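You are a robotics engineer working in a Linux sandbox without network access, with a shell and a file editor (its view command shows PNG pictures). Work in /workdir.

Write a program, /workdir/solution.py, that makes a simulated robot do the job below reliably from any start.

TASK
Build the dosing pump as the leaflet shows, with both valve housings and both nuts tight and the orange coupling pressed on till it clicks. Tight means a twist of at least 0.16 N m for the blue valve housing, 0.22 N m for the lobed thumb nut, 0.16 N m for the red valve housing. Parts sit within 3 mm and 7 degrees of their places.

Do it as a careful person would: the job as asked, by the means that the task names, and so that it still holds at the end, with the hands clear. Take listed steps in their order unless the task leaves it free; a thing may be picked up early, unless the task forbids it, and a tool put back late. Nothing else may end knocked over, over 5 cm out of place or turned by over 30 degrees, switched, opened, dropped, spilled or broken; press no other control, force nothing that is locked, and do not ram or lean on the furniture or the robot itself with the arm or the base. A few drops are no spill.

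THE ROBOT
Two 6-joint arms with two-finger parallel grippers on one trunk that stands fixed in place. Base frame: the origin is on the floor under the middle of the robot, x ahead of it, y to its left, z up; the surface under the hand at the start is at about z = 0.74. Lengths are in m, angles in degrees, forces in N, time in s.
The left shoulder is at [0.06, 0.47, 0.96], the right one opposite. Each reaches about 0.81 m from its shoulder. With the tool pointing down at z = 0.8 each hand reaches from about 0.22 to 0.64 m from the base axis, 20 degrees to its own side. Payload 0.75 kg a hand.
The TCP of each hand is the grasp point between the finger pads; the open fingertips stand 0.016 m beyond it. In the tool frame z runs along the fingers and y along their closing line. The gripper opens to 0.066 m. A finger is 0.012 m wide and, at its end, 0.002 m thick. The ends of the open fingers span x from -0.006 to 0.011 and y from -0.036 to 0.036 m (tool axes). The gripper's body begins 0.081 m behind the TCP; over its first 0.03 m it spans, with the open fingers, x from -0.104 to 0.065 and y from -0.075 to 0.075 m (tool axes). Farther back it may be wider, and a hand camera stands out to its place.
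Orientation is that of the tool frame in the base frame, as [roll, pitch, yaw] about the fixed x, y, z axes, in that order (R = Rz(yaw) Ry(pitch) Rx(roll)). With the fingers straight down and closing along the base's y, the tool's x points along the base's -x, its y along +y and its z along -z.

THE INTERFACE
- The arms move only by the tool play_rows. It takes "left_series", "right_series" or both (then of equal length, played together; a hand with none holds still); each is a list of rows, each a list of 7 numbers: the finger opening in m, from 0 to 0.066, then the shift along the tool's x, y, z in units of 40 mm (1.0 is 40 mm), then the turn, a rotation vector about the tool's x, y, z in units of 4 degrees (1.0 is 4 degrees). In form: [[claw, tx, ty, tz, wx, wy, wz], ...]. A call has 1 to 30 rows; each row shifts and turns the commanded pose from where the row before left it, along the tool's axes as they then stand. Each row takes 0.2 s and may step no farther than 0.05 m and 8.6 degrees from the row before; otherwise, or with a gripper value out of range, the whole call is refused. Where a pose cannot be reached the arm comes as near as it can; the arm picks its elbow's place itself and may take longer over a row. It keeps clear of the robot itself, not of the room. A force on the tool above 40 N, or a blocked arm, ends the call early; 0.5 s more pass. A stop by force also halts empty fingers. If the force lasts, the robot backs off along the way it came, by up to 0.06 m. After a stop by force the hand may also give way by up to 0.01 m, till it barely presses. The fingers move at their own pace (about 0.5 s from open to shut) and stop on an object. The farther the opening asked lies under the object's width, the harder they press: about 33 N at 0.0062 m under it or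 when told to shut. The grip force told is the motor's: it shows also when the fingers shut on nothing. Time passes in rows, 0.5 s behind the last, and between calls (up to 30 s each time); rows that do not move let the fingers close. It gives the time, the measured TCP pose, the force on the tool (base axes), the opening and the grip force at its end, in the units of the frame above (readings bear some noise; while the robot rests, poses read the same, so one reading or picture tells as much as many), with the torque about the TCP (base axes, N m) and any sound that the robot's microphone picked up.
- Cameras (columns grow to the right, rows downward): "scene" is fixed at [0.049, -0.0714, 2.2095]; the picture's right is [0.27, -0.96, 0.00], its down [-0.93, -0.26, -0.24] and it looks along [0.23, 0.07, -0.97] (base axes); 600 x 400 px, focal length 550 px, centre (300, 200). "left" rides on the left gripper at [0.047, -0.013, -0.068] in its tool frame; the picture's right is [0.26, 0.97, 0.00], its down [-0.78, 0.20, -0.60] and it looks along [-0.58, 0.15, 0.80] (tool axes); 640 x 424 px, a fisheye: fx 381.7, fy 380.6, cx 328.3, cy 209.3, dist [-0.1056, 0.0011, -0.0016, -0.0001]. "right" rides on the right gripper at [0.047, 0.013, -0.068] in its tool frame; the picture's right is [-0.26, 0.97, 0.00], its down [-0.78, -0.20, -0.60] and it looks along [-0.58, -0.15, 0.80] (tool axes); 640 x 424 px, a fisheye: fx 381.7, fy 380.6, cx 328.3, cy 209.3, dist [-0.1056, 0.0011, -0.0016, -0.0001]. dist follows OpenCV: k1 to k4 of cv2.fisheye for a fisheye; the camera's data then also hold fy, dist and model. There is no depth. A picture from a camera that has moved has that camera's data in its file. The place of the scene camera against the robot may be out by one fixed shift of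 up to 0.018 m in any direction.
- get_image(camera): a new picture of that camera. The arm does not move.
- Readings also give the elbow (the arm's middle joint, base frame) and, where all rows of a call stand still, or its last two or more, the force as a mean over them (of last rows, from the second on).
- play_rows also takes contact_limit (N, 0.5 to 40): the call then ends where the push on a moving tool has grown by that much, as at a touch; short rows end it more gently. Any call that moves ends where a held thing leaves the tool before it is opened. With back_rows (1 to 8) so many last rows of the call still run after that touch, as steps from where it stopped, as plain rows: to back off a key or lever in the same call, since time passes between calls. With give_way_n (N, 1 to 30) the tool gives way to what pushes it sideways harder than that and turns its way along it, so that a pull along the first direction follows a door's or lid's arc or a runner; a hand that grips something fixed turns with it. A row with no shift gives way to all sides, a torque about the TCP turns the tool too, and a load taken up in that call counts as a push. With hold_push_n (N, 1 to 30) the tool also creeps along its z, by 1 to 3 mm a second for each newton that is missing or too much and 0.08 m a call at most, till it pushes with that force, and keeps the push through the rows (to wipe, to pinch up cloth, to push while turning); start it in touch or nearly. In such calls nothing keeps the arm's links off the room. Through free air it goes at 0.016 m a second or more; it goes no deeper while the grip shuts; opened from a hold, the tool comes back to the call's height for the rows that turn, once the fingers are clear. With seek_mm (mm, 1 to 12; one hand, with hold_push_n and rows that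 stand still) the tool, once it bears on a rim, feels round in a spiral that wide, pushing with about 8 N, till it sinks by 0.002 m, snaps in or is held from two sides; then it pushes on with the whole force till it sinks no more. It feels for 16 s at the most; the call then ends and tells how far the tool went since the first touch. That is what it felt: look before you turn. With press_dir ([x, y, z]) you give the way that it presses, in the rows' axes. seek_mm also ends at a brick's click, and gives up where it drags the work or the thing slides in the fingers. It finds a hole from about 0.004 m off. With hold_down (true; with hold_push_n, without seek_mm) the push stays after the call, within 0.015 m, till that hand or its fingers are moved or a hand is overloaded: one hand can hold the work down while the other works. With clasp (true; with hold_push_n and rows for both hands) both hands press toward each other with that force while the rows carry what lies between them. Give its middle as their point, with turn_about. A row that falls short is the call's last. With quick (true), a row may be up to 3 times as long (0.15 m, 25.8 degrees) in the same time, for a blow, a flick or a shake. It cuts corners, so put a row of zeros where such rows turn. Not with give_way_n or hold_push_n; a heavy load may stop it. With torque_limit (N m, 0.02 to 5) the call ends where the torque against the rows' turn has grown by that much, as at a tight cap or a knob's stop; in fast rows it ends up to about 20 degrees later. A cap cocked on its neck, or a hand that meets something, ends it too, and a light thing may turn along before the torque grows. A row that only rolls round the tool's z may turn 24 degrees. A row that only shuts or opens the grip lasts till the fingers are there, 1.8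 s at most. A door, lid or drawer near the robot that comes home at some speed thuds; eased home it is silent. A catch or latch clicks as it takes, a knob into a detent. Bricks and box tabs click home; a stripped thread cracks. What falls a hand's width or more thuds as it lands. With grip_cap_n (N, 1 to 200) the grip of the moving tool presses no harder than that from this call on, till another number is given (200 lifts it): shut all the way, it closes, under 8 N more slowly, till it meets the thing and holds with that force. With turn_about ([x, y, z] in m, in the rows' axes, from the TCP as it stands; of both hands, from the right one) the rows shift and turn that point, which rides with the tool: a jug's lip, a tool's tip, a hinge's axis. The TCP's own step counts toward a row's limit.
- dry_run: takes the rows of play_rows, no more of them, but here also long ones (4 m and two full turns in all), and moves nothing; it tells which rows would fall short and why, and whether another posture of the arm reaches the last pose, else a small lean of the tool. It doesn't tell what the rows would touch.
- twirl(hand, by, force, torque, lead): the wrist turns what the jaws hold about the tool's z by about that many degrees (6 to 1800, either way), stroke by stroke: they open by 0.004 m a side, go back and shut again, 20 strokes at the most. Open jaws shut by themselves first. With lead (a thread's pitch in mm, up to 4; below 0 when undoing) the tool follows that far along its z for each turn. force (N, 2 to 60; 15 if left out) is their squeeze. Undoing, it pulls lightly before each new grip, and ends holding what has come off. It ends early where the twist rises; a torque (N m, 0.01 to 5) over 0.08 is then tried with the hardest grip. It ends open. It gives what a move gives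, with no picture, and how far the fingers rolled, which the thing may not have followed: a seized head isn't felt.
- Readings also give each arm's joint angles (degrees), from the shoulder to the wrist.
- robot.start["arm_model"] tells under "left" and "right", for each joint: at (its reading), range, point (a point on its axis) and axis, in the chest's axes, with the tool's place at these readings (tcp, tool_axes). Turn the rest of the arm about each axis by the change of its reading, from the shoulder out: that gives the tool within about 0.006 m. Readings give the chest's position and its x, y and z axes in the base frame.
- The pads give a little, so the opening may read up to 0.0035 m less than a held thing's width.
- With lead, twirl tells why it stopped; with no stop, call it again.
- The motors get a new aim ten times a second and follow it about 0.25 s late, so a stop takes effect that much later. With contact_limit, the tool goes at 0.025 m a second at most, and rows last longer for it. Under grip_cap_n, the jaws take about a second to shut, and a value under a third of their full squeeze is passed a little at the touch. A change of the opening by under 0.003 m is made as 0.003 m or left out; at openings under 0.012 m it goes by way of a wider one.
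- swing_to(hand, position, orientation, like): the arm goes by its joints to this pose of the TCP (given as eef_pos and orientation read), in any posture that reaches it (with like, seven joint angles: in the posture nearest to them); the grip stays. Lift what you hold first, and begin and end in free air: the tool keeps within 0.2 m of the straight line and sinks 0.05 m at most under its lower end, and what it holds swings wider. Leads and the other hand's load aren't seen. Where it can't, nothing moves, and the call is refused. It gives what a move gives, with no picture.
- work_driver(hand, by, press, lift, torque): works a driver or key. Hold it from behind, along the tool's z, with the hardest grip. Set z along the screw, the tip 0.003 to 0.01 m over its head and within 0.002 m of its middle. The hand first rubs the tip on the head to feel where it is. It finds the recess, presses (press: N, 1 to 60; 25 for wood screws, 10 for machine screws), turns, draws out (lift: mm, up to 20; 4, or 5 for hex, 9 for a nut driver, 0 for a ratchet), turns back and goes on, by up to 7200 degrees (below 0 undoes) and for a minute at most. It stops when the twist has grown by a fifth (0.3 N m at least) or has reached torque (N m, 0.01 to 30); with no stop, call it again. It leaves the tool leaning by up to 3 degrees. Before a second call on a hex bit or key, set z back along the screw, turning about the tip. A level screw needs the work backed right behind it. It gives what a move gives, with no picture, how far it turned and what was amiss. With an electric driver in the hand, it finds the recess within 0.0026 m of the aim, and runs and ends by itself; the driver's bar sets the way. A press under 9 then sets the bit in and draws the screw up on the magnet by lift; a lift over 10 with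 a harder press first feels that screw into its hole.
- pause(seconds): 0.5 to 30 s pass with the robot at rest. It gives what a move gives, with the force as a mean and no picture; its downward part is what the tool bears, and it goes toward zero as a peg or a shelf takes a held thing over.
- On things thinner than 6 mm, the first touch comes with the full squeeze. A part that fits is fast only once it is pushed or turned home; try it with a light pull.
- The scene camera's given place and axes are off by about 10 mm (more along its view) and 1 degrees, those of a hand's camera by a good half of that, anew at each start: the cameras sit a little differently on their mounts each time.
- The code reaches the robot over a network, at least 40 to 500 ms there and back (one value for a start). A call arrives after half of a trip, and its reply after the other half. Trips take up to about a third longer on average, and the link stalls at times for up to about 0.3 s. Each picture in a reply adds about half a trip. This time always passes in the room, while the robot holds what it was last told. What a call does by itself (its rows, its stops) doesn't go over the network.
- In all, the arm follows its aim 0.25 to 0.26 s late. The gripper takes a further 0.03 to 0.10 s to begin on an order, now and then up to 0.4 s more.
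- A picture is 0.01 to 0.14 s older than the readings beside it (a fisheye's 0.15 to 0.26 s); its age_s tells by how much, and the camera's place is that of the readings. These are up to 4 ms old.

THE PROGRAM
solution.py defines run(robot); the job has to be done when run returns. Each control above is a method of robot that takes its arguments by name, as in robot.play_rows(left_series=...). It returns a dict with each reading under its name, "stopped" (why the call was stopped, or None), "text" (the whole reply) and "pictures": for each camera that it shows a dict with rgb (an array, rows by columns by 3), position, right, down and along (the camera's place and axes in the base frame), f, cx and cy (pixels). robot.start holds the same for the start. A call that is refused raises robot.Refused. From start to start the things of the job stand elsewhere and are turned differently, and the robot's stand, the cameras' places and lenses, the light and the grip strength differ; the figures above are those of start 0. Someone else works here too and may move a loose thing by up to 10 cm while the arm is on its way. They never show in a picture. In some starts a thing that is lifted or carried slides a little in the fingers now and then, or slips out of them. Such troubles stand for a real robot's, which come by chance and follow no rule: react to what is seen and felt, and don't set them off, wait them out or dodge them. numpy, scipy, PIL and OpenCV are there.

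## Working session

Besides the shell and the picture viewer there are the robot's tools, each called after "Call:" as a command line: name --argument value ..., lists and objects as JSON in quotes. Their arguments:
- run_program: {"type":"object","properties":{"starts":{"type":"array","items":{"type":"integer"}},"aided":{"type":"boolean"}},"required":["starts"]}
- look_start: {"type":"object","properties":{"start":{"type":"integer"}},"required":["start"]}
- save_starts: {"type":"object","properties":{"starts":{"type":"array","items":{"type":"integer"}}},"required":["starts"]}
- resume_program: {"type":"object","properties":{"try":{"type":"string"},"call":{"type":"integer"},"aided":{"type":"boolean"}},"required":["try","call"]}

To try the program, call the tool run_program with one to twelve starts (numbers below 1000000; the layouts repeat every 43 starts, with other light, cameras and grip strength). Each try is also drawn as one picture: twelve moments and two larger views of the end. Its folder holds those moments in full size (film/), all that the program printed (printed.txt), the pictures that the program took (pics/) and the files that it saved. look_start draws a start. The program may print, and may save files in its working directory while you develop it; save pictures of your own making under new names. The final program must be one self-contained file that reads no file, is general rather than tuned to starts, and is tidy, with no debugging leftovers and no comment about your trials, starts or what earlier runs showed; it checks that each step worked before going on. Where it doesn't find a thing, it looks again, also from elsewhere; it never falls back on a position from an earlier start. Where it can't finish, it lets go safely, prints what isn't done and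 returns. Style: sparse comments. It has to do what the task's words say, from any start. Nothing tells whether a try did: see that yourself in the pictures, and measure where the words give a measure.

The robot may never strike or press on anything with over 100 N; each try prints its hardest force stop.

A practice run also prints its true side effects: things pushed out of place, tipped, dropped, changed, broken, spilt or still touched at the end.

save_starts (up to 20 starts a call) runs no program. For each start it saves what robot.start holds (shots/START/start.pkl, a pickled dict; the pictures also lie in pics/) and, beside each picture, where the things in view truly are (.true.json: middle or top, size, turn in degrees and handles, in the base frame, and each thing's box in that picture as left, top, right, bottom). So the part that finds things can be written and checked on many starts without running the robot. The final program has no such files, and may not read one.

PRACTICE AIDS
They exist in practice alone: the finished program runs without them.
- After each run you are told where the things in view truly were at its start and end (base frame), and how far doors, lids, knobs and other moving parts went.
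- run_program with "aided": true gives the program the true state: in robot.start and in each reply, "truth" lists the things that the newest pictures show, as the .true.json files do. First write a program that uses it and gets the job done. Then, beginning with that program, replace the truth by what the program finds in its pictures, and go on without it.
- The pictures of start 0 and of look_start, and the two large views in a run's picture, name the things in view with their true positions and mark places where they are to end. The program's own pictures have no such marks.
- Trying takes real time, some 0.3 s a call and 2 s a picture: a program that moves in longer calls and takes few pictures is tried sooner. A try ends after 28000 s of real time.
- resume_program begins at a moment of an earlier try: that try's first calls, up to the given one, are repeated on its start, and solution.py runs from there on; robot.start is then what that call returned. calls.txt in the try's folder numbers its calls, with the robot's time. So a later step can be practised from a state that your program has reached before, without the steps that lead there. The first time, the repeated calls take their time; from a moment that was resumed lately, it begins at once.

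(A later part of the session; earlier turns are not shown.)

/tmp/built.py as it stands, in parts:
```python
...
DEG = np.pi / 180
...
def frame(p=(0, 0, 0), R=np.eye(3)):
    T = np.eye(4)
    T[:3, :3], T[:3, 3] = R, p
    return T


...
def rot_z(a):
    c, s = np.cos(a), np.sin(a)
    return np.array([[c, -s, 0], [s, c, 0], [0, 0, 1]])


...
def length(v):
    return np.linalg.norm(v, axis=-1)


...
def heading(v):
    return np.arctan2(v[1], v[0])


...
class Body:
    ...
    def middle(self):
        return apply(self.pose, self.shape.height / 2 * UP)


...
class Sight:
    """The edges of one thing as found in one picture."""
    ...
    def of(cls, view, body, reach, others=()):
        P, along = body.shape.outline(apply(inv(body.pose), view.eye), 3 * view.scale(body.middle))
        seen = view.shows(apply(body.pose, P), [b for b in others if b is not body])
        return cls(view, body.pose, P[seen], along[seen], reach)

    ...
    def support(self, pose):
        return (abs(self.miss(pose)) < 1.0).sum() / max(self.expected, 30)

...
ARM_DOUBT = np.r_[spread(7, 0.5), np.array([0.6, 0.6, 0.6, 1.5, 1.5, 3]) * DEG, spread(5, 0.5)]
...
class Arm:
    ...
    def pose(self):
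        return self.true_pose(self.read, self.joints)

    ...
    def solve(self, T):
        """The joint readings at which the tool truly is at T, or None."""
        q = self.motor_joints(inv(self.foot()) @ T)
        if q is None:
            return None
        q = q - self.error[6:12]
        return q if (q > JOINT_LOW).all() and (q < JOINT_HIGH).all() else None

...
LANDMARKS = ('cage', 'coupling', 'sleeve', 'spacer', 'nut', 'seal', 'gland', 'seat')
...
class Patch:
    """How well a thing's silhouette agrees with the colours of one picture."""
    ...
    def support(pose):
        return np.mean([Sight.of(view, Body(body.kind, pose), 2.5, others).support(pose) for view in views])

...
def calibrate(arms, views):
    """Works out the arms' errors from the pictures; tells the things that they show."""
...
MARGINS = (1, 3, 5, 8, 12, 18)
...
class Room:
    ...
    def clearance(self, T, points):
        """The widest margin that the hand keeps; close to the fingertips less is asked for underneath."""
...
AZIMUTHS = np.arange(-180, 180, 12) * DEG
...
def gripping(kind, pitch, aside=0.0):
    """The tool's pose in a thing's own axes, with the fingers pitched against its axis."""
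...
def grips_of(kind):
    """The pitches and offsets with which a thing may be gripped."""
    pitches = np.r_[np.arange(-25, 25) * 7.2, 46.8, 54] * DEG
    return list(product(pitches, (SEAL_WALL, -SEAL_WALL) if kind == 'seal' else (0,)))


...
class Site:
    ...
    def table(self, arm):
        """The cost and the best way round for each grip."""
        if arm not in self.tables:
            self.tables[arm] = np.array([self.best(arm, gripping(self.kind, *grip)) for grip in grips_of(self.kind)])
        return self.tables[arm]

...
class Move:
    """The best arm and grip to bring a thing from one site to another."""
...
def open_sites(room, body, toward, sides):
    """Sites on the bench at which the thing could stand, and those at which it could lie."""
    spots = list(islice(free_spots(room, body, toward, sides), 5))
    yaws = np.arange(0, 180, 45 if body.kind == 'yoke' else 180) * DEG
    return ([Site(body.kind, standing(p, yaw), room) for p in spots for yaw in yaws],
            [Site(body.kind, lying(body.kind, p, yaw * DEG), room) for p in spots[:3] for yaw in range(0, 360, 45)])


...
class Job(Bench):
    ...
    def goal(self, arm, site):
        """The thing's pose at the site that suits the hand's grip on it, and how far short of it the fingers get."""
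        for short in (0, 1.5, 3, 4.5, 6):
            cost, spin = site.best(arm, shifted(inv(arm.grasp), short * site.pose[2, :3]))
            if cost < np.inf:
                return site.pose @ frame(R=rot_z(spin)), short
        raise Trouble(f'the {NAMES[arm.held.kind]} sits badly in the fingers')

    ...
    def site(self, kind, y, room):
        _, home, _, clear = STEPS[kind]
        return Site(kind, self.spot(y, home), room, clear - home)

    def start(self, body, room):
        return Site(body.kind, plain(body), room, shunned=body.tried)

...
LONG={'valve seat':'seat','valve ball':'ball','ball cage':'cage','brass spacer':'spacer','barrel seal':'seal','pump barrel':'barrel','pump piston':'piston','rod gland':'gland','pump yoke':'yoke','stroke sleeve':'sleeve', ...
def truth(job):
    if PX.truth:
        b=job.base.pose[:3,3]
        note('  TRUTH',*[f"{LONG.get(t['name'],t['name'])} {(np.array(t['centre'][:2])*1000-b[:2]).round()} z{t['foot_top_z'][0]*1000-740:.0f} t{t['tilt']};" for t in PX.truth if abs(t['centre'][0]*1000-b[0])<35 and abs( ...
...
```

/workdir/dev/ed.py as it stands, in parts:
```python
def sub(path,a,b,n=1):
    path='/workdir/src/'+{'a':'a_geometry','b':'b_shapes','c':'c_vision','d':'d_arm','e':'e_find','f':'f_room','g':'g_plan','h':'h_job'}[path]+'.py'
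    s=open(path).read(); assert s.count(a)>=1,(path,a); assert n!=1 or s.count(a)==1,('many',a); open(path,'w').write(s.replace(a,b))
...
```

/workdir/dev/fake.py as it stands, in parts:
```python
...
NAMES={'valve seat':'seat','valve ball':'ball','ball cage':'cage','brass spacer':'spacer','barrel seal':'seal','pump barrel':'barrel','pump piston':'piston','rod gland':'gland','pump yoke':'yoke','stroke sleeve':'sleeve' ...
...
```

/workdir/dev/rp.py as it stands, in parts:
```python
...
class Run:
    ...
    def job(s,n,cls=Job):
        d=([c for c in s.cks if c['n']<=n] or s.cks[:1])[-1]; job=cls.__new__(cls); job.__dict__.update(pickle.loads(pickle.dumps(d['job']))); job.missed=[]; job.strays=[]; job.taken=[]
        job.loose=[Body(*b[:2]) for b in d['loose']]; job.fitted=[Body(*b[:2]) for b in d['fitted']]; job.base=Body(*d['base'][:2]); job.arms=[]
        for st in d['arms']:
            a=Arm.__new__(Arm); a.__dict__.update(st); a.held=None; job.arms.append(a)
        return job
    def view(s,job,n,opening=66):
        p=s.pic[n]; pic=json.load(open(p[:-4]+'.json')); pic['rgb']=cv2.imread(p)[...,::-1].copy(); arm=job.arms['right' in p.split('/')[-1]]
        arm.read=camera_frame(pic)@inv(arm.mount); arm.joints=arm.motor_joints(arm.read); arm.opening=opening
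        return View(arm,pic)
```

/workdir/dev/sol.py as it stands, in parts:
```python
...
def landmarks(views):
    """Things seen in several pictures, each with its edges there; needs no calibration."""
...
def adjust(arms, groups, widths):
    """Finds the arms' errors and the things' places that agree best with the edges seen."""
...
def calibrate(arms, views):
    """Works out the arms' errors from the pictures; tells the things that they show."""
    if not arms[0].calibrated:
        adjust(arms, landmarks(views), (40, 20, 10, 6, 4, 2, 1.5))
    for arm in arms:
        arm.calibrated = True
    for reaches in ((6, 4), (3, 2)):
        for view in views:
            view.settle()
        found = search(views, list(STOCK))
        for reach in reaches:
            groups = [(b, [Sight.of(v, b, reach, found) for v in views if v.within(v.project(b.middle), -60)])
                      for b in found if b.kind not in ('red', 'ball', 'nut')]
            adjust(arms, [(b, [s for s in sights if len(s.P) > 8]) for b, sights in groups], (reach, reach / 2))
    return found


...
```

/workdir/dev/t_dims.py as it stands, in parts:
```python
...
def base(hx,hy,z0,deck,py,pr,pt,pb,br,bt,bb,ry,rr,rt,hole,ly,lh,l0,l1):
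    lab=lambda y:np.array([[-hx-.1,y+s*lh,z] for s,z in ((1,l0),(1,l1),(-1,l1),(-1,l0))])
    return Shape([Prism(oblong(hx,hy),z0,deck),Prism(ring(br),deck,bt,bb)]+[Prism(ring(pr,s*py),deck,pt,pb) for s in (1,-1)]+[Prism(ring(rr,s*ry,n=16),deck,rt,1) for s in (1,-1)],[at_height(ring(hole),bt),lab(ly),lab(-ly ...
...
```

```bash
cd /workdir; cat dev/build.sh dev/wrap.py dev/m.py dev/rp.py dev/t_cal.py dev/t_sv.py dev/ed.py dev/lg.sh; ls dev; ls | tail -40
```

```text
#!/bin/bash
# usage: build.sh [extra files...]
cd /workdir; cat src/*.py "$@" > /tmp/built.py && python3 -m py_compile /tmp/built.py && cp /tmp/built.py solution.py && cat src/*.py > dev/sol.py
import pickle,os,json,time
np.set_printoptions(precision=2,suppress=True,linewidth=200)
LOG=open('log.txt','w')
class Proxy:
    def __init__(s,r,n=0): s.r=r; s.n=n; s.start=r.start; s.Refused=r.Refused; s.t=0; s.truth=None
    def __getattr__(s,k):
        f=getattr(s.r,k)
        def g(**kw):
            if time.time()>DEADLINE: raise SystemExit('out of time')
            s.n+=1; out=f(**kw); s.t=out.get('t',s.t); s.truth=out.get('truth',s.truth)
            if k=='get_image': TR.write(json.dumps([s.n,s.t,s.truth])+'\n'); TR.flush()
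            if k!='dry_run':
                odd=[l[:230] for l in out['text'].split('\n') if l and not l.startswith(('left_','right_','t:','chest','truth','left joints','right joints','stops so far')) and k!='get_image']
                if odd: note('    >>',k,{a:b for a,b in kw.items() if 'series' not in a},' | '.join(odd))
            return out
        return g
PX=None
DEADLINE=float(open('/workdir/dev/deadline').read())
TR=open('truth.jsonl','w')
def note(*a): print(f'{PX.n:4d}',*a,file=LOG,flush=True)
def checkpoint(job,name):
    for a in job.arms: a.robot=None; a.reply={k:v for k,v in a.reply.items() if k!='pictures'}
    st=lambda b:(b.kind,b.pose,b.turned,b.tight)
    pickle.dump(dict(n=PX.n,job={k:v for k,v in job.__dict__.items() if k not in('arms','loose','fitted','base','missed','strays','taken')},loose=[st(b) for b in job.loose],fitted=[st(b) for b in job.fitted],base=st(job.base),
        arms=[{**a.__dict__,'traced':None,'held':job.loose.index(a.held) if a.held else None} for a in job.arms]),open(f'ck_{name}.pkl','wb'))
    for a in job.arms: a.robot=PX
    note('CHECKPOINT',name,'t',PX.t,'clock',time.strftime('%H:%M:%S'),'cpu %.0f'%time.process_time())
def mkbody(s):
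    b=Body(*s[:2])
    if len(s)>2: b.turned,b.tight=s[2:]
    return b
def restore(robot,path,n=None):
    global PX
    d=pickle.load(open(path,'rb')); PX=Proxy(robot,n or d['n']); job=Job.__new__(Job); job.__dict__.update(d['job']); job.missed=[]; job.strays=[]; job.taken=[]
    job.loose=[mkbody(b) for b in d['loose']]; job.fitted=[mkbody(b) for b in d['fitted']]; job.base=mkbody(d['base']); job.arms=[]
    for s in d['arms']:
        a=Arm.__new__(Arm); a.__dict__.update(s); a.robot=PX; a.held=None if s['held'] is None else job.loose[s['held']]; job.arms.append(a)
    if 'todo' not in d['job']:
        job.todo={k:[y for y in s[0] if not any(b.kind==k and abs((inv(job.base.pose)@b.pose)[1,3]-y)<10 for b in job.fitted)] for k,s in STEPS.items()}
        for b in job.fitted:
            z=RESTS.get(b.kind,STEPS[b.kind][1]); b.pose=shifted(b.pose,(job.base.pose[2,3]+z-b.pose[2,3])*UP)
    return job
def fresh(robot):
    global PX
    PX=Proxy(robot); note('START clock',time.strftime('%H:%M:%S')); return Job(PX)
def where(job,arm,goal):
    g=gap(goal,arm.pose@arm.grasp); return f'off {g[:3].round(1)} tilt {(g[3:]/DEG).round(1)} F {arm.force} t {PX.t}'
def draw(view,bodies):
    im=view.rgb.copy()
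    for b in bodies:
        if not view.within(view.project(b.middle),-200): continue
        P,_=b.shape.outline(apply(inv(b.pose),view.eye),5*view.scale(b.middle)); P=apply(b.pose,P); P=P[view.shows(P,[x for x in bodies if x is not b])]
        for u in view.project(P): cv2.circle(im,tuple(np.int32(np.round(u))),0,(255,0,255),-1)
    return im
def snap(name,view,bodies): cv2.imwrite(f'o_{PX.n:04d}_{name}.jpg',draw(view,bodies)[::-1,::-1,::-1],[cv2.IMWRITE_JPEG_QUALITY,92])
LONG={'valve seat':'seat','valve ball':'ball','ball cage':'cage','brass spacer':'spacer','barrel seal':'seal','pump barrel':'barrel','pump piston':'piston','rod gland':'gland','pump yoke':'yoke','stroke sleeve':'sleeve','blue valve housing':'blue','red valve housing':'red','lobed thumb nut':'nut','rod coupling':'coupling','pump block':'base'}
def truth(job):
    if PX.truth:
        b=job.base.pose[:3,3]
        note('  TRUTH',*[f"{LONG.get(t['name'],t['name'])} {(np.array(t['centre'][:2])*1000-b[:2]).round()} z{t['foot_top_z'][0]*1000-740:.0f} t{t['tilt']};" for t in PX.truth if abs(t['centre'][0]*1000-b[0])<35 and abs(t['centre'][1]*1000-b[1])<135])
SEEN=[0]
def stage(job,name):
    if PX.n>SEEN[0] and PX.t: truth(job); checkpoint(job,name)
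    SEEN[0]=PX.n
def run(robot):
    main(fresh(robot))
# replays pictures of a run
from fake import *
import json,glob,os,sol
class Run:
    def __init__(s,name):
        s.dir=f'/workdir/runs/{name}'
        pics=sorted([p for p in glob.glob(s.dir+'/pics/*.png') if not p.split('/')[-1].startswith('000')],key=lambda p:int(p.split('/')[-1].split('_')[0]))
        tr=[json.loads(l) for l in open(s.dir+'/truth.jsonl')]
        s.pic={t[0]:p for p,t in zip(pics,tr)}; s.truth={t[0]:t[2] for t in tr}
        s.cks=sorted((pickle.load(open(p,'rb')) for p in glob.glob(s.dir+'/ck_*.pkl')),key=lambda d:d['n'])
        s.log=[l.rstrip('\n') for l in open(s.dir+'/log.txt')]
    def job(s,n,cls=Job):
        d=([c for c in s.cks if c['n']<=n] or s.cks[:1])[-1]; job=cls.__new__(cls); job.__dict__.update(pickle.loads(pickle.dumps(d['job']))); job.missed=[]; job.strays=[]; job.taken=[]
        job.loose=[Body(*b[:2]) for b in d['loose']]; job.fitted=[Body(*b[:2]) for b in d['fitted']]; job.base=Body(*d['base'][:2]); job.arms=[]
        for st in d['arms']:
            a=Arm.__new__(Arm); a.__dict__.update(st); a.held=None; job.arms.append(a)
        return job
    def view(s,job,n,opening=66):
        p=s.pic[n]; pic=json.load(open(p[:-4]+'.json')); pic['rgb']=cv2.imread(p)[...,::-1].copy(); arm=job.arms['right' in p.split('/')[-1]]
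        arm.read=camera_frame(pic)@inv(arm.mount); arm.joints=arm.motor_joints(arm.read); arm.opening=opening
        return View(arm,pic)
from rp import *
r=Run(sys.argv[1]); job=r.job(0); n0=r.cks[0]['n']
for a in job.arms: print('was',a.error[:3],a.error[3:12]/DEG,a.error[12:15],a.error[15:]/DEG); a.error=np.zeros(18); a.calibrated=False
views=[r.view(job,n) for n in sorted(r.pic) if n<=n0][:20]
g=landmarks(views)
for b,s in g: print(b.kind,b.middle[:2].round(),''.join(x.view.arm.name[0] for x in s))
adjust(job.arms,g,(40,20,10,6,4,2,1.5))
for a in job.arms: print(a.error[:3],a.error[3:12]/DEG,a.error[12:15],a.error[15:]/DEG)
for b,s in g: print(b.kind,b.middle[:2].round(),[round(float(np.median(abs(x.miss(b.pose)))),1) if len(x.P) else None for x in s])
save([draw(v,[b for b,s in g]) for v in views],5,scale=0.6)
# re-runs the survey's vision on the pictures of earlier runs and compares with the truth
from rp import *
LONG={'valve seat':'seat','valve ball':'ball','ball cage':'cage','brass spacer':'spacer','barrel seal':'seal','pump barrel':'barrel','pump piston':'piston','rod gland':'gland','pump yoke':'yoke','stroke sleeve':'sleeve','blue valve housing':'blue','red valve housing':'red','lobed thumb nut':'nut','rod coupling':'coupling','pump block':'base'}
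for name in sys.argv[1:]:
    r=Run(name); job=r.job(0); n0=r.cks[0]['n']
    for a in job.arms: a.error=np.zeros(18); a.calibrated=False
    views=[r.view(job,n) for n in sorted(r.pic) if n<=n0][:20]
    t0=time.time(); found=calibrate(job.arms,views)
    T={}
    for n in sorted(r.truth):
        if n<=n0:
            for t in r.truth[n] or []: T[(t['name'],round(t['centre'][0],2),round(t['centre'][1],2))]=t
    err=[]
    for b in found:
        c=[length(np.array(t['centre'][:2])*1000-b.middle[:2]) for t in T.values() if LONG.get(t['name'])==b.kind]
        err.append((round(min(c,default=999)),b.kind,round(b.score,2)))
    print(name,len(views),len(found),'%.0fs'%(time.time()-t0),sorted(err)[-3:],'lowest',sorted((e[2],e[1]) for e in err)[:3],[e for e in err if e[1]=='base'],flush=True)
def sub(path,a,b,n=1):
    path='/workdir/src/'+{'a':'a_geometry','b':'b_shapes','c':'c_vision','d':'d_arm','e':'e_find','f':'f_room','g':'g_plan','h':'h_job'}[path]+'.py'
    s=open(path).read(); assert s.count(a)>=1,(path,a); assert n!=1 or s.count(a)==1,('many',a); open(path,'w').write(s.replace(a,b))
def between(path,a,b,new):
    path='/workdir/src/'+{'a':'a_geometry','b':'b_shapes','c':'c_vision','d':'d_arm','e':'e_find','f':'f_room','g':'g_plan','h':'h_job'}[path]+'.py'
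    s=open(path).read(); i=s.index(a); j=s.index(b,i+1) if b else len(s); open(path,'w').write(s[:i]+new+s[j:])
#!/bin/bash
sed -e 's/.press_dir.: \[[^]]*\]//' -e 's/the commanded pose is now the measured one/REBASED/' -e 's/the \(left\|right\) tool went since the first touch/went/' -e 's/it sank and bears again, or is held from two sides/SANK/' -e 's/stopped in row \([0-9]*\) ([a-z]* hand)/stop\1/' -e 's/play_rows //' /workdir/runs/$1/log.txt | cut -c1-${2:-260}
ba0.py
ba1.py
ba2.py
ba3.py
base.py
build.sh
cases034.pkl
col.py
deadline
e1.py
e2.py
e_tmp.py
ed.py
exp1.py
exp2.py
exp3.py
exp4.py
exp5.py
exp6.py
exp7.py
exp8.py
fake.py
fit0.py
geo.py
jumps.py
kin.py
lg.sh
m.py
m2.py
m_drop.py
mkset.py
mont.py
offline.py
plot.py
r_base.py
resurvey.py
rp.py
sol.py
sv0.pkl
sv1.pkl
sv10.pkl
sv11.pkl
sv12.pkl
sv13.pkl
sv14.pkl
sv15.pkl
sv16.pkl
sv17.pkl
sv18.pkl
sv19.pkl
sv2.pkl
sv3.pkl
sv4.pkl
sv5.pkl
sv50.pkl
sv51.pkl
sv52.pkl
sv53.pkl
sv54.pkl
sv6.pkl
sv7.pkl
sv8.pkl
sv9.pkl
t_aim.py
t_aim_s.py
t_b20.py
t_ball.py
t_bar.py
t_base.py
t_cage.py
t_cal.py
t_cov.py
t_dims.py
t_ease.py
t_edge.py
t_find.py
t_g.py
t_grasp.py
t_hold.py
t_hover.py
t_look.py
t_nut.py
t_nut2.py
t_nv.py
t_nv2.py
t_plan.py
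t_plat.py
t_prof.py
t_red.py
t_rim.py
t_seal.py
t_shape.py
t_side.py
t_slip.py
t_sv.py
t_syn.py
t_tmp.py
t_tw.py
t_way.py
t_x.py
t_yk.py
tr.py
tru.py
v1.py
v2.py
v_base.py
wrap.py
x1.py
dev
pics
runs
shots
solution.py
src
src_034
src_041
src_049
src_054
start0
```

```bash
cd /workdir; cp -r src src_055; cd dev; cat > e_tmp.py <<'E'
from ed import *
sub('e',"""    if not arms[0].calibrated:
        adjust(arms, landmarks(views), (40, 20, 10, 6, 4, 2, 1.5))
""","""    # What the two arms see may come together only in a second round.
    for _ in range(0 if arms[0].calibrated else 2):
        adjust(arms, landmarks(views), (40, 20, 10, 6, 4, 2, 1.5))
""")
E
python3 e_tmp.py; cat ../src/*.py > sol.py; ls ../runs | tail -40 | tr '\n' ' '; (timeout 550 python3 t_sv.py 055_start72 055_start74 055_start70 055_start68 055_start71 > /tmp/sv1.txt &) ; timeout 550 python3 t_sv.py 055_start66 055_start109 055_start20 055_start64 055_start67 > /tmp/sv2.txt; sleep 10; cat /tmp/sv1.txt /tmp/sv2.txt
```

```text
049_start129 049_start132 049_start135 049_start138 049_start141 049_start144 049_start146 049_start147 049_start87 049_start91 049_start93 049_start99 050_start91 051_start91 052_start91 053_start20 053_start21 053_start22 053_start23 053_start24 053_start25 053_start26 053_start27 053_start28 053_start29 053_start30 053_start31 054_start23 055_start109 055_start117 055_start20 055_start64 055_start66 055_start67 055_start68 055_start70 055_start71 055_start72 055_start73 055_start74 055_start72 20 20 12s [(80, 'nut', np.float64(0.77)), (999, 'base', np.float64(0.75)), (999, 'coupling', np.float64(0.72))] lowest [(np.float64(0.43), 'piston'), (np.float64(0.5), 'ball'), (np.float64(0.61), 'ball')] [(999, 'base', np.float64(0.75))]
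055_start74 20 20 10s [(226, 'nut', np.float64(0.79)), (999, 'base', np.float64(0.82)), (999, 'coupling', np.float64(0.67))] lowest [(np.float64(0.5), 'ball'), (np.float64(0.61), 'ball'), (np.float64(0.63), 'piston')] [(999, 'base', np.float64(0.82))]
055_start70 20 20 10s [(999, 'base', np.float64(0.78)), (999, 'coupling', np.float64(0.66)), (999, 'red', np.float64(0.62))] lowest [(np.float64(0.52), 'ball'), (np.float64(0.52), 'ball'), (np.float64(0.62), 'red')] [(999, 'base', np.float64(0.78))]
055_start68 20 20 11s [(235, 'nut', np.float64(0.77)), (999, 'base', np.float64(0.74)), (999, 'coupling', np.float64(0.7))] lowest [(np.float64(0.54), 'ball'), (np.float64(0.55), 'piston'), (np.float64(0.59), 'seal')] [(999, 'base', np.float64(0.74))]
055_start71 20 20 11s [(329, 'nut', np.float64(0.76)), (999, 'base', np.float64(0.74)), (999, 'coupling', np.float64(0.64))] lowest [(np.float64(0.55), 'ball'), (np.float64(0.56), 'ball'), (np.float64(0.58), 'piston')] [(999, 'base', np.float64(0.74))]
055_start66 20 20 12s [(999, 'base', np.float64(0.66)), (999, 'coupling', np.float64(0.69)), (999, 'red', np.float64(0.76))] lowest [(np.float64(0.49), 'ball'), (np.float64(0.57), 'ball'), (np.float64(0.63), 'piston')] [(999, 'base', np.float64(0.66))]
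055_start109 20 20 12s [(277, 'nut', np.float64(0.69)), (999, 'base', np.float64(0.63)), (999, 'coupling', np.float64(0.6))] lowest [(np.float64(0.52), 'ball'), (np.float64(0.56), 'ball'), (np.float64(0.6), 'coupling')] [(999, 'base', np.float64(0.63))]
055_start20 20 20 10s [(30, 'red', np.float64(0.72)), (999, 'base', np.float64(0.73)), (999, 'coupling', np.float64(0.53))] lowest [(np.float64(0.42), 'piston'), (np.float64(0.53), 'coupling'), (np.float64(0.54), 'ball')] [(999, 'base', np.float64(0.73))]
055_start64 20 20 11s [(999, 'base', np.float64(0.67)), (999, 'coupling', np.float64(0.75)), (999, 'red', np.float64(0.71))] lowest [(np.float64(0.56), 'ball'), (np.float64(0.57), 'ball'), (np.float64(0.62), 'piston')] [(999, 'base', np.float64(0.67))]
055_start67 20 20 12s [(999, 'base', np.float64(0.74)), (999, 'coupling', np.float64(0.64)), (999, 'red', np.float64(0.73))] lowest [(np.float64(0.53), 'ball'), (np.float64(0.55), 'ball'), (np.float64(0.59), 'piston')] [(999, 'base', np.float64(0.74))]
```

```bash
cd /workdir/dev; python3 - <<'E'
import json
T=set()
for l in open('/workdir/runs/055_start72/truth.jsonl'):
    for t in json.loads(l)[2] or []: T.add(t['name'])
print(T)
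l=open('/workdir/runs/055_start72/truth.jsonl').readlines()[4]
print(json.loads(l)[2][0])
E
cat fake.py; cat t_x.py
```

```text
{'rod gland', 'pump yoke', 'pump barrel', 'valve seat', 'blue valve housing', 'red valve housing', 'barrel seal', 'lobed thumb nut', 'pump piston', 'brass spacer', 'valve ball', 'stroke sleeve', 'ball cage'}
{'name': 'valve seat', 'centre': [0.495, 0.235, 0.75], 'size': [0.024, 0.024, 0.02], 'yaw': 102.0, 'tilt': 0, 'foot_top_z': [0.74, 0.76]}
import sys,pickle,time; sys.path.insert(0,'/workdir/dev')
from sol import *
np.set_printoptions(precision=2,suppress=True,linewidth=200)
class Fake:
    def __init__(s,start): s.start=start
NAMES={'valve seat':'seat','valve ball':'ball','ball cage':'cage','brass spacer':'spacer','barrel seal':'seal','pump barrel':'barrel','pump piston':'piston','rod gland':'gland','pump yoke':'yoke','stroke sleeve':'sleeve','blue valve housing':'blue','red valve housing':'red','lobed thumb nut':'nut'}
def load(path):
    s,rec=pickle.load(open(path,'rb')); r=Fake(s); arms={n:Arm(r,n) for n in ('left','right')}; views=[]; truth={}
    for n,reply,pic,tr in rec:
        a=arms[n]; a.note(reply)
        if a.mount is None: a.mount=inv(a.read)@camera_frame(pic)
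        views.append(View(a,pic))
        for t in tr or []: truth[tuple(t['centre'])]=(NAMES.get(t['name'],t['name']),np.array(t['centre'])*1000,t)
    return list(arms.values()),views,list(truth.values())
def draw(view,bodies,up=1,box=None,hid=False):
    im=view.rgb.copy()
    if hid: im[view.hidden]=im[view.hidden]//2+np.uint8([60,0,60])
    o=np.zeros(2)
    if box is not None: im=im[box[1]:box[3],box[0]:box[2]]; o=np.array(box[:2])
    im=cv2.resize(im,None,fx=up,fy=up,interpolation=cv2.INTER_CUBIC)
    for b in bodies:
        P,_=b.shape.outline(apply(inv(b.pose),view.eye),3*view.scale(b.middle)); P=apply(b.pose,P); P=P[view.shows(P,[x for x in bodies if x is not b])]
        for u in (view.project(P)-o+0.5)*up-0.5: cv2.circle(im,tuple(np.int32(np.round(u))),1 if up>1 else 0,(255,0,255),-1)
    return im
def save(ims,cols,path='/tmp/a.png',flip=True,scale=1):
    h=max(i.shape[0] for i in ims); w=max(i.shape[1] for i in ims); W=np.zeros((h*((len(ims)+cols-1)//cols),w*cols,3),np.uint8)
    for k,i in enumerate(ims): W[k//cols*h:k//cols*h+i.shape[0],k%cols*w:k%cols*w+i.shape[1]]=i[::-1,::-1] if flip else i
    cv2.imwrite(path,cv2.resize(W,None,fx=scale,fy=scale,interpolation=cv2.INTER_AREA)[...,::-1])
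from rp import *
r=Run('055_start74'); job=r.job(0); b=next(b for b in job.loose if b.kind=='yoke')
ball=min((x for x in job.loose if x.kind=='ball'),key=lambda x:length(x.middle-b.middle)); ball.pose=standing((531,-339))
print(b.middle,[(o.kind,o.middle[:2].round()) for o in job.loose if length(o.middle-b.middle)<200],job.base.middle)
o=sorted(job.drags(b,b),key=front)[:3]; print([(round(c,1),s.round(),[x.kind for x in bl]) for c,s,w,bl in o])
for y in (WEB_Y,-WEB_Y):
    for sh in (0,o[0][1]):
        w=Body('web',shifted(b.pose@frame((0,y,0)),sh)); s=job.start(w,job.room(b)); m=Move(job.arms,s,s); print(y,sh,m.cost,[(round(g[0]/DEG),round(c,1)) for g,c in zip(grips_of('web'),s.table(job.arms[1])[:,0]) if c<99])
r=Run('055_start68'); job=r.job(619); b=next(b for b in job.loose if b.kind=='seal')
print(b.middle,[(o.kind,o.middle[:2].round()) for o in job.loose if length(o.middle-b.middle)<150],job.base.middle, job.ease(b,job.around(b)),job.ease(b,[]))
s=job.site('seal',0,job.room(b)); print(s.ease(job.arms), job.site('seal',0,job.room(*job.loose)).ease(job.arms))
st=job.start(b,job.room(b))
for a in job.arms: print(a.name,[(round(g[0]/DEG),g[1],round(c,1)) for g,c in zip(grips_of('seal'),st.table(a)[:,0]) if c<99]); print([(round(g[0]/DEG),g[1],round(c,1)) for g,c in zip(grips_of('seal'),s.table(a)[:,0]) if c<99])
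r=Run('055_start70'); job=r.job(300); b=next(b for b in job.loose if b.kind=='seal')
print(b.middle,[(o.kind,o.middle[:2].round()) for o in job.loose if length(o.middle-b.middle)<150],job.base.middle, job.ease(b,job.around(b)),job.ease(b,[]),job.ease(b,job.around(*job.loose)))
ball=min((x for x in job.loose if x.kind=='ball'),key=lambda x:length(x.middle-b.middle)); print(ball.middle,job.ease(ball,job.around(ball)),job.ease(ball,job.around(ball,b)),job.ease(ball,job.around(*job.loose)), job.ease(b,job.around(ball,b)))
```

```bash
cd /workdir/dev; cat > t_sv.py <<'E'
# re-runs the survey's vision on the pictures of earlier runs and compares with the truth
from rp import *
from fake import NAMES as LONG
for name in sys.argv[1:]:
    r=Run(name); job=r.job(0); n0=r.cks[0]['n']; old=[a.error.copy() for a in job.arms]
    for a in job.arms: a.error=np.zeros(18); a.calibrated=False
    views=[r.view(job,n) for n in sorted(r.pic) if n<=n0][:20]
    t0=time.time(); found=calibrate(job.arms,views)
    T={}
    for n in sorted(r.truth):
        if n<=n0:
            for t in r.truth[n] or []: T[(t['name'],round(t['centre'][0],2),round(t['centre'][1],2))]=t
    err=[]
    for b in found:
        c=[b.middle[:2]-np.array(t['centre'][:2])*1000 for t in T.values() if LONG.get(t['name'])==b.kind and b.kind not in('red','nut')]
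        if c: err.append(min(c,key=length))
    err=np.array(err); err=err[length(err)<40]
    sup={a.name:np.mean([Sight.of(v,b,2.5,found).support(b.pose) for v in views if v.arm is a for b in found if b.kind in LANDMARKS and Patch(v,b).share>0.9]) for a in job.arms}
    print(name,len(found),'%.0fs'%(time.time()-t0),'n',len(err),'mean',err.mean(0).round(1),'sd',err.std(0).round(1),'sup %.2f %.2f'%tuple(sup.values()),'lowest',[(round(float(b.score),2),b.kind) for b in sorted(found,key=lambda b:b.score)[:2]],'chg %.1f'%max(abs((a.error-o)/ARM_DOUBT).max() for a,o in zip(job.arms,old)),flush=True)
E
(timeout 550 python3 t_sv.py 055_start72 055_start74 055_start70 055_start68 055_start71 055_start117 053_start2{0,1,2,3,4,5} > /tmp/sv1.txt &) ; timeout 550 python3 t_sv.py 055_start66 055_start109 055_start20 055_start64 055_start67 055_start73 053_start{26,27,28,29,30,31} > /tmp/sv2.txt; sleep 10; cat /tmp/sv1.txt /tmp/sv2.txt
```

```text
055_start72 20 12s n 15 mean [ 4.4 -0.3] sd [0.8 0.8] sup 0.72 0.76 lowest [(0.43, 'piston'), (0.5, 'ball')] chg 1.2
055_start74 20 10s n 15 mean [-0.8  5.2] sd [2.6 1.6] sup 0.78 0.77 lowest [(0.5, 'ball'), (0.61, 'ball')] chg 0.0
055_start70 20 11s n 15 mean [-0.3  2.4] sd [1.5 1.5] sup 0.76 0.77 lowest [(0.52, 'ball'), (0.52, 'ball')] chg 1.7
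055_start68 20 12s n 15 mean [-4.8  4.5] sd [1.5 1.2] sup 0.73 0.69 lowest [(0.54, 'ball'), (0.55, 'piston')] chg 0.0
055_start71 20 11s n 15 mean [ 0.3 -1.6] sd [1.3 0.5] sup 0.77 0.74 lowest [(0.55, 'ball'), (0.56, 'ball')] chg 0.0
055_start117 19 11s n 13 mean [-1.8  5.4] sd [2.2 1.7] sup 0.81 0.77 lowest [(0.51, 'ball'), (0.65, 'seal')] chg 0.5
053_start20 20 12s n 1 mean [] sd [] sup 0.76 0.80 lowest [(0.4, 'piston'), (0.52, 'coupling')] chg 0.1
053_start21 20 11s n 1 mean [] sd [] sup 0.76 0.76 lowest [(0.58, 'ball'), (0.59, 'ball')] chg 0.1
053_start22 20 11s n 1 mean [] sd [] sup 0.77 0.75 lowest [(0.54, 'piston'), (0.54, 'ball')] chg 0.1
053_start23 20 12s n 1 mean [] sd [] sup 0.68 0.77 lowest [(0.52, 'ball'), (0.56, 'piston')] chg 0.1
053_start24 20 12s n 1 mean [] sd [] sup 0.73 0.73 lowest [(0.59, 'seal'), (0.59, 'piston')] chg 0.0
053_start25 20 12s n 1 mean [] sd [] sup 0.73 0.71 lowest [(0.5, 'ball'), (0.58, 'piston')] chg 0.1
055_start66 20 12s n 15 mean [12.6  2.8] sd [0.7 1.1] sup 0.79 0.82 lowest [(0.49, 'ball'), (0.57, 'ball')] chg 0.0
055_start109 20 12s n 15 mean [11.6  2.4] sd [0.6 0.8] sup 0.70 0.81 lowest [(0.52, 'ball'), (0.56, 'ball')] chg 0.7
055_start20 20 11s n 15 mean [7.5 3.4] sd [2.2 1.4] sup 0.76 0.79 lowest [(0.42, 'piston'), (0.53, 'coupling')] chg 0.1
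055_start64 20 11s n 15 mean [ 1.5 -4.5] sd [2.  1.6] sup 0.75 0.79 lowest [(0.56, 'ball'), (0.57, 'ball')] chg 0.1
055_start67 20 13s n 15 mean [ 1.3 -1.5] sd [2.  1.3] sup 0.80 0.70 lowest [(0.53, 'ball'), (0.55, 'ball')] chg 0.1
055_start73 20 13s n 15 mean [ 0.5 -1.7] sd [0.5 1. ] sup 0.82 0.77 lowest [(0.51, 'ball'), (0.52, 'piston')] chg 0.0
053_start26 20 12s n 1 mean [] sd [] sup 0.81 0.76 lowest [(0.3, 'piston'), (0.53, 'ball')] chg 0.0
053_start27 20 11s n 1 mean [] sd [] sup 0.77 0.78 lowest [(0.52, 'ball'), (0.53, 'ball')] chg 0.2
053_start28 20 12s n 1 mean [] sd [] sup 0.76 0.76 lowest [(0.55, 'ball'), (0.58, 'ball')] chg 0.1
053_start29 20 12s n 1 mean [] sd [] sup 0.72 0.77 lowest [(0.39, 'piston'), (0.49, 'ball')] chg 0.0
053_start30 20 13s n 1 mean [] sd [] sup 0.79 0.74 lowest [(0.53, 'ball'), (0.54, 'piston')] chg 0.1
053_start31 20 11s n 1 mean [] sd [] sup 0.78 0.78 lowest [(0.54, 'piston'), (0.55, 'ball')] chg 0.8
```

```bash
cd /workdir/dev; grep -h survey ../runs/055_start117/log.txt ../runs/055_start70/log.txt ../runs/053_start26/log.txt; python3 - <<'E'
from rp import *
r=Run('055_start117'); job=r.job(0); n0=r.cks[0]['n']
for a in job.arms: a.error=np.zeros(18); a.calibrated=False
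views=[r.view(job,n) for n in sorted(r.pic) if n<=n0][:20]
found=calibrate(job.arms,views)
print(sorted((b.kind,tuple(b.middle[:2].round())) for b in found))
print(sorted((b.kind,tuple(b.middle[:2].round())) for b in job.loose))
E
python3 t_x.py
```

```text
  44 survey 19 []
  86 survey 19 [('ball', np.float64(0.49))]
 128 survey 20 [('ball', np.float64(0.5))]
 128 CHECKPOINT survey t 317.8 clock 23:04:56 cpu 60
  44 survey 20 [('ball', np.float64(0.44))]
  44 CHECKPOINT survey t 82.6 clock 23:01:27 cpu 17
  44 survey 20 [('piston', np.float64(0.3))]
  44 CHECKPOINT survey t 75.9 clock 21:53:05 cpu 19
[('ball', (np.float64(300.0), np.float64(-362.0))), ('ball', (np.float64(336.0), np.float64(95.0))), ('barrel', (np.float64(240.0), np.float64(-161.0))), ('base', (np.float64(380.0), np.float64(-295.0))), ('blue', (np.float64(249.0), np.float64(142.0))), ('cage', (np.float64(306.0), np.float64(29.0))), ('cage', (np.float64(591.0), np.float64(6.0))), ('coupling', (np.float64(480.0), np.float64(-299.0))), ('gland', (np.float64(339.0), np.float64(-694.0))), ('nut', (np.float64(344.0), np.float64(-516.0))), ('nut', (np.float64(559.0), np.float64(-451.0))), ('red', (np.float64(456.0), np.float64(-93.0))), ('seal', (np.float64(393.0), np.float64(137.0))), ('seat', (np.float64(203.0), np.float64(-37.0))), ('seat', (np.float64(637.0), np.float64(-101.0))), ('sleeve', (np.float64(271.0), np.float64(-432.0))), ('spacer', (np.float64(492.0), np.float64(-482.0))), ('spacer', (np.float64(499.0), np.float64(-398.0))), ('yoke', (np.float64(236.0), np.float64(-327.0)))]
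[('ball', (np.float64(300.0), np.float64(-363.0))), ('ball', (np.float64(334.0), np.float64(97.0))), ('barrel', (np.float64(240.0), np.float64(-161.0))), ('blue', (np.float64(249.0), np.float64(142.0))), ('cage', (np.float64(305.0), np.float64(29.0))), ('cage', (np.float64(591.0), np.float64(6.0))), ('coupling', (np.float64(479.0), np.float64(-299.0))), ('gland', (np.float64(460.0), np.float64(-651.0))), ('nut', (np.float64(344.0), np.float64(-515.0))), ('nut', (np.float64(557.0), np.float64(-449.0))), ('piston', (np.float64(338.0), np.float64(-694.0))), ('red', (np.float64(474.0), np.float64(-105.0))), ('seal', (np.float64(392.0), np.float64(137.0))), ('seat', (np.float64(202.0), np.float64(-37.0))), ('seat', (np.float64(636.0), np.float64(-100.0))), ('sleeve', (np.float64(271.0), np.float64(-431.0))), ('spacer', (np.float64(491.0), np.float64(-482.0))), ('spacer', (np.float64(498.0), np.float64(-398.0))), ('yoke', (np.float64(236.0), np.float64(-327.0)))]
[ 235.91 -327.46  745.  ] [('yoke', array([ 236., -327.])), ('sleeve', array([ 271., -432.])), ('barrel', array([ 240., -162.]))] [ 379.69 -295.24  814.65]
[(np.float64(6.9), array([46., 19.,  0.]), []), (np.float64(7.7), array([46., 46.,  0.]), []), (np.float64(8.9), array([50., -0.,  0.]), ['sleeve'])]
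37.0 0 3.797727056454847 [(-22, np.float64(2.5)), (-14, np.float64(1.9)), (-7, np.float64(3.0)), (29, np.float64(4.6))]
37.0 [46.19 19.13  0.  ] 5.5874952600112175 [(-14, np.float64(5.1)), (-7, np.float64(4.7)), (0, np.float64(4.6)), (7, np.float64(2.8)), (14, np.float64(5.1)), (22, np.float64(6.1))]
-37.0 0 6.721480646850533 [(-14, np.float64(3.4))]
-37.0 [46.19 19.13  0.  ] 8.891571289377891 [(7, np.float64(4.4)), (14, np.float64(6.7))]
[528.12 342.76 743.75] [('barrel', array([508., 269.])), ('seal', array([528., 343.]))] [424.84 -45.69 814.64] 1.358784954822903 1.358784954822903
7.158353712052467 6.010891642237608
left [(-43, 19.9, np.float64(7.4)), (-43, -19.9, np.float64(7.5)), (-36, 19.9, np.float64(4.4)), (-36, -19.9, np.float64(4.7)), (-29, 19.9, np.float64(3.3)), (-29, -19.9, np.float64(3.5)), (-22, 19.9, np.float64(2.4)), (-22, -19.9, np.float64(2.6)), (-14, 19.9, np.float64(1.7)), (-14, -19.9, np.float64(2.0)), (-7, 19.9, np.float64(1.4)), (-7, -19.9, np.float64(1.6)), (0, 19.9, np.float64(1.2)), (0, -19.9, np.float64(1.8)), (7, 19.9, np.float64(1.3)), (7, -19.9, np.float64(1.6)), (14, 19.9, np.float64(1.4)), (14, -19.9, np.float64(1.8)), (22, 19.9, np.float64(2.0)), (22, -19.9, np.float64(2.2)), (29, 19.9, np.float64(2.5)), (29, -19.9, np.float64(2.5)), (36, 19.9, np.float64(2.9)), (36, -19.9, np.float64(3.0)), (43, 19.9, np.float64(3.4)), (43, -19.9, np.float64(3.4)), (50, 19.9, np.float64(4.6)), (50, -19.9, np.float64(4.5)), (47, 19.9, np.float64(3.7)), (47, -19.9, np.float64(3.7)), (54, 19.9, np.float64(6.0)), (54, -19.9, np.float64(5.8))]
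[]
right []
[(-50, 19.9, np.float64(10.7)), (50, -19.9, np.float64(7.2))]
[ 532.12 -193.15  743.75] [('cage', array([ 534., -332.])), ('seal', array([ 532., -193.])), ('ball', array([ 539., -189.]))] [ 431.16 -252.43  814.05] inf 1.3834082279253788 1.6608304916902756
[ 539.49 -189.25  748.  ] inf 1.4889516383943362 1.4889516383943362 1.6608304916902756
```

```bash
cd /workdir/dev; ./lg.sh 055_start68 | tail -22 | cut -c1-220; cat > t_x.py <<'E'
from rp import *
r=Run('055_start68'); job=r.job(619); b=next(b for b in job.loose if b.kind=='seal')
print([(o.kind,o.middle[:2].round()) for o in job.loose],job.base.middle,heading(job.base.pose[:,0])/DEG)
room=job.room(b); goal=job.site('seal',0,room); st=job.start(b,room)
for s in open_sites(room,b,goal.pose[:3,3],(b.middle[1],goal.pose[1,3]))[0]:
    print(s.pose[:2,3],Move(job.arms,st,s).cost,Move(job.arms,s,goal).cost,[[round(g[0]/DEG) for g,c in zip(grips_of('seal'),s.table(a)[:,0]) if c<99 and g[1]<0] for a in job.arms])
for g in grips_of('seal'):
    if abs(g[0])<70*DEG:
        out=[]
        for a in job.arms:
            k=[(room.clearance(T,goal.points)) for sp in AZIMUTHS for T in [goal.pose@frame(R=rot_z(sp))@gripping('seal',*g)] if a.solve(T) is not None]
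            out.append((len(k),max(k,default=-1)))
        k=[room.clearance(goal.pose@frame(R=rot_z(sp))@gripping('seal',*g),goal.points) for sp in AZIMUTHS]
        print(round(g[0]/DEG),g[1],out,''.join(str(MARGINS.index(x)+1) if x else '.' for x in k))
E
python3 t_x.py
```

```text
 585   stroke 100 [ 1.6  0.  -5.3] [0.13 0.06 0.04] 41.4
 589   base support 0.82 n 649 [-0.3 -0.2  0. ] z 0.6 yaw 0.3
 592   approach 4 [ 0.4 -0.3  0.   0.4 -0.5 -0.2]
 594   stroke 100 [ 5.3  4.2 -2.8] [-0.09  0.14  0.03] 40.9
 598   base support 0.82 n 649 [-0.1 -0.1  0.2] z 0.8 yaw 0.4
 602   approach 5 [ 0.   0.8  0.2  0.7 -0.7 -0. ]
 604   stroke 100 [ 6.7  5.2 -3.2] [-0.19  0.11  0.03] 41.4
 608   base support 0.80 n 627 [ 0.4 -0.3 -0.2] z 0.6 yaw 0.2
 610   approach 3 [ 0.1  0.6  0.2  0.9 -0.9 -0.6]
 612     >> {'torque_limit': 0.25} stop9: the torque grew by the amount asked; REBASED
 612   stroke 46 [-1.8 -2.3 -6.3] [ 0.12 -0.22 -0.08] 41.3
 614   tighten 47.6 [3.7 3.2 0.9] [-0.05 -0.01  0.55] 41.0 [ 0.3  0.4 -0.1 -0.2 -0.2  0. ]
 616   tight True after 1086
 619   base support 0.80 n 1140 [-0.   0.9 -0.6] z -0.0 yaw 0.3
 619   gauge red support 0.73 [-0.  -0.2  1.1] z 30.0 own 0.76
 619   TRUTH seat [   5. -106.] z33 t0; ball [ 5. 98.] z47 t7; cage [ 5. 98.] z50 t0; seat [ 5. 98.] z33 t0; ball [   5. -106.] z47 t10; cage [   5. -106.] z50 t0; blue [ 5. 98.] z29 t0;
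 619 CHECKPOINT red t 932.2 clock 23:17:13 cpu 81
 619 TROUBLE no way to bring the seal to its place
 619 TROUBLE no way to bring the seal to its place
 619 TROUBLE no way to bring the seal to its place
 619 TROUBLE no way to bring the seal to its place
 619 TROUBLE no way to bring the seal to its place
[('spacer', array([ 337., -405.])), ('spacer', array([ 404., -454.])), ('barrel', array([508., 269.])), ('gland', array([ 320., -324.])), ('nut', array([ 279., -115.])), ('yoke', array([ 506., -468.])), ('nut', array([ 470., -243.])), ('sleeve', array([534., -95.])), ('coupling', array([597., -66.])), ('seal', array([528., 343.])), ('piston', array([338., -48.]))] [424.84 -45.69 814.64] 0.2781352099202537
[270.  12.] 2.6078191402659243 inf [[-43, -36, -29, -22, -14, -7, 0, 7, 14, 22, 29, 36, 43, 50, 47, 54], [-14, -7, 0, 7, 14, 22]]
[246. -44.] 4.058554733399611 inf [[-43, -36, -29, -22, -7, 0, 7, 22, 29, 36, 43, 50, 47, 54], [-29, -22, -14, -7, 0, 43, 47]]
[326.  36.] 2.6779343861781557 inf [[-43, -36, -29, -22, -14, -7, 0, 7, 14, 22, 29, 36, 43, 50, 47, 54], [-22, -14, -7, 0, 7, 14, 22, 29, 36]]
[278.  76.] 2.4554860754456467 inf [[-43, -36, -29, -22, -14, -7, 0, 7, 14, 22, 29, 36, 43, 50, 47, 54], [-43, -36, -29, -22, -14, -7, 0, 7, 14, 22, 29]]
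[334. 100.] 2.5591891579412254 inf [[-43, -36, -29, -22, -14, -7, 0, 7, 14, 22, 29, 36, 43, 50, 47, 54], [-36, -29, -22, -14, 14, 22, 29, 36]]
-65 19.9 [(8, 0), (12, 0)] ..............................
-65 -19.9 [(8, 0), (11, 0)] ..............................
-58 19.9 [(10, 1), (12, 0)] ...........131143.........1...
-58 -19.9 [(9, 0), (12, 0)] ....1.........313551..........
-50 19.9 [(9, 0), (14, 5)] ...........354441........1....
-50 -19.9 [(9, 0), (14, 0)] ..............1445631.........
-43 19.9 [(9, 0), (13, 1)] ...........145431.............
-43 -19.9 [(9, 0), (14, 0)] ..............135541..........
-36 19.9 [(10, 0), (15, 0)] .............431..............
-36 -19.9 [(11, 0), (15, 0)] ...............133............
-29 19.9 [(9, 0), (16, 0)] ..............................
-29 -19.9 [(10, 0), (16, 0)] ..............................
-22 19.9 [(9, 0), (18, 0)] ..............................
-22 -19.9 [(8, 0), (18, 0)] ..............................
-14 19.9 [(6, 0), (21, 0)] ..............................
-14 -19.9 [(6, 0), (20, 0)] ..............................
-7 19.9 [(0, -1), (28, 0)] ..............................
-7 -19.9 [(0, -1), (28, 0)] ..............................
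0 19.9 [(0, -1), (28, 0)] ..............................
0 -19.9 [(0, -1), (28, 0)] ..............................
7 19.9 [(0, -1), (28, 1)] .....11.............11........
7 -19.9 [(0, -1), (28, 1)] .........11.............11....
14 19.9 [(7, 0), (23, 0)] ..............................
14 -19.9 [(8, 0), (23, 0)] ..............................
22 19.9 [(10, 0), (20, 0)] ..............................
22 -19.9 [(9, 0), (19, 0)] ..............................
29 19.9 [(10, 0), (18, 0)] ..............................
29 -19.9 [(10, 0), (18, 0)] ..............................
36 19.9 [(11, 0), (15, 0)] 13............................
36 -19.9 [(11, 0), (16, 0)] 1............................3
43 19.9 [(9, 0), (14, 0)] 3431..........................
43 -19.9 [(10, 0), (13, 0)] 3..........................144
50 19.9 [(9, 0), (14, 0)] 35541........................1
50 -19.9 [(9, 0), (15, 5)] 31........................3554
58 19.9 [(9, 0), (12, 0)] 45551........................1
58 -19.9 [(10, 0), (12, 0)] 41........................1555
65 19.9 [(9, 0), (12, 0)] 45551........................3
65 -19.9 [(9, 0), (12, 0)] 43.........1...............444
47 19.9 [(9, 0), (14, 0)] 3553.........................1
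47 -19.9 [(9, 0), (15, 0)] 31.........................354
54 19.9 [(9, 0), (14, 0)] 455533.......................3
54 -19.9 [(9, 0), (13, 0)] 41........3...............3554
```

```bash
cd /workdir/dev; cat t_cage.py; python3 t_cage.py cage | cut -c1-200 | tail -70
```

```text
import re,glob,json,sys,numpy as np
kind=sys.argv[1]; L={'cage':'ball cage','seat':'valve seat'}[kind]
rows=[]
for d in sorted(glob.glob('/workdir/runs/04[1-9]_*')+glob.glob('/workdir/runs/05[35]_*')):
    try: log=open(d+'/log.txt').read().split('\n'); tr={t[0]:t[2] for t in map(json.loads,open(d+'/truth.jsonl'))}
    except: continue
    cur=None
    for l in log:
        if ' MOVE ' in l or 'RELAY' in l or 'CHECKPOINT' in l:
            if cur: rows.append(cur)
            cur=[d.split('/')[-1]] if f'MOVE {kind}' in l else None
        elif cur is not None:
            m=re.match(r'\s*(\d+)\s+(press|seek) off \[(.*?)\].*F \[(.*?)\]',l)
            if m: o=np.array(m[3].split(),float); cur.append('%s%.1f/%.1f'%(m[2][0],o[2],np.hypot(*o[:2])))
            m=re.match(r'\s*(\d+)\s+hold.*foot \[(.*?)\]',l)
            if m and len(cur)>1 and tr.get(int(m[1])):
                p=np.array(m[2].split(),float); c=[t for t in tr[int(m[1])] if t['name']==L and np.hypot(*(np.array(t['centre'][:2])*1000-p[:2]))<25]
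                if c: cur.append('(T%.0f)'%(c[0]['centre'][2]*1000-740-(11.65 if kind=='cage' else 10.2)))
            if 'TROUBLE' in l: cur.append('!')
n=0
for r in rows:
    if len(r)>1:
        n+=1
        if any(x[0]=='s' for x in r[1:]): print(*r[:14])
first=[float(r[1][1:].split('/')[0]) for r in rows if len(r)>1 and r[1][0]=='p']
print(n,np.percentile(first,[0,5,25,50,75,90,95,100]))
041_start45 p2.1/1.7 s2.1/5.7 (T68) p1.6/1.2 p1.6/1.2 s-1.4/5.6 (T49)
041_start47 p3.6/1.8 s0.1/2.2 (T50)
041_start47 p3.3/1.5 s1.2/2.8 (T50)
041_start51 p2.7/1.1 s0.5/0.5 (T50)
041_start59 p3.3/2.4 s-0.5/1.5 (T50)
046_start105 p2.0/0.4 p1.6/0.6 s0.9/0.3 (T50)
046_start90 p2.7/1.8 s-1.2/1.1 (T49)
046_start90 p1.6/2.0 p1.6/2.0 s-0.8/5.0 (T51)
046_start99 p3.2/1.0 s0.7/1.2 (T50)
049_start132 p2.7/2.8 p2.2/2.7 s-0.5/4.5 (T50)
049_start144 p2.2/2.9 s-1.7/2.0 (T49)
049_start146 p3.2/2.1 s0.2/1.3 (T49)
049_start91 p2.1/3.0 s-1.2/3.3 (T50)
049_start93 p3.6/1.5 s3.7/4.1 (T52) p2.9/3.3 s1.4/1.1 (T49)
053_start21 p2.3/0.6 p2.3/0.6 s2.4/0.1
053_start26 p1.8/1.4 p1.7/1.7 s0.7/0.5
055_start64 p3.7/1.9 s2.0/2.7 (T50)
055_start64 p2.0/1.5 p2.0/1.6 s1.2/2.4 (T49)
055_start66 p3.8/1.6 s1.3/3.3 (T50)
055_start68 p4.0/1.4 s1.4/2.1 (T50)
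055_start71 p2.4/2.4 s3.4/10.9 (T63) ! (T27)
055_start71 p20.6/7.3 s10.3/17.4 (T71) p8.3/1.4 s8.8/2.3 (T57) p8.7/2.2 s7.9/2.9 (T56) p7.9/1.4 (T65) p8.0/1.5 s11.0/3.7
055_start72 p3.2/1.8 s-0.9/1.7 (T50)
111 [-1.1  -0.5   0.3   0.8   1.5   2.8   3.48 20.6 ]
```

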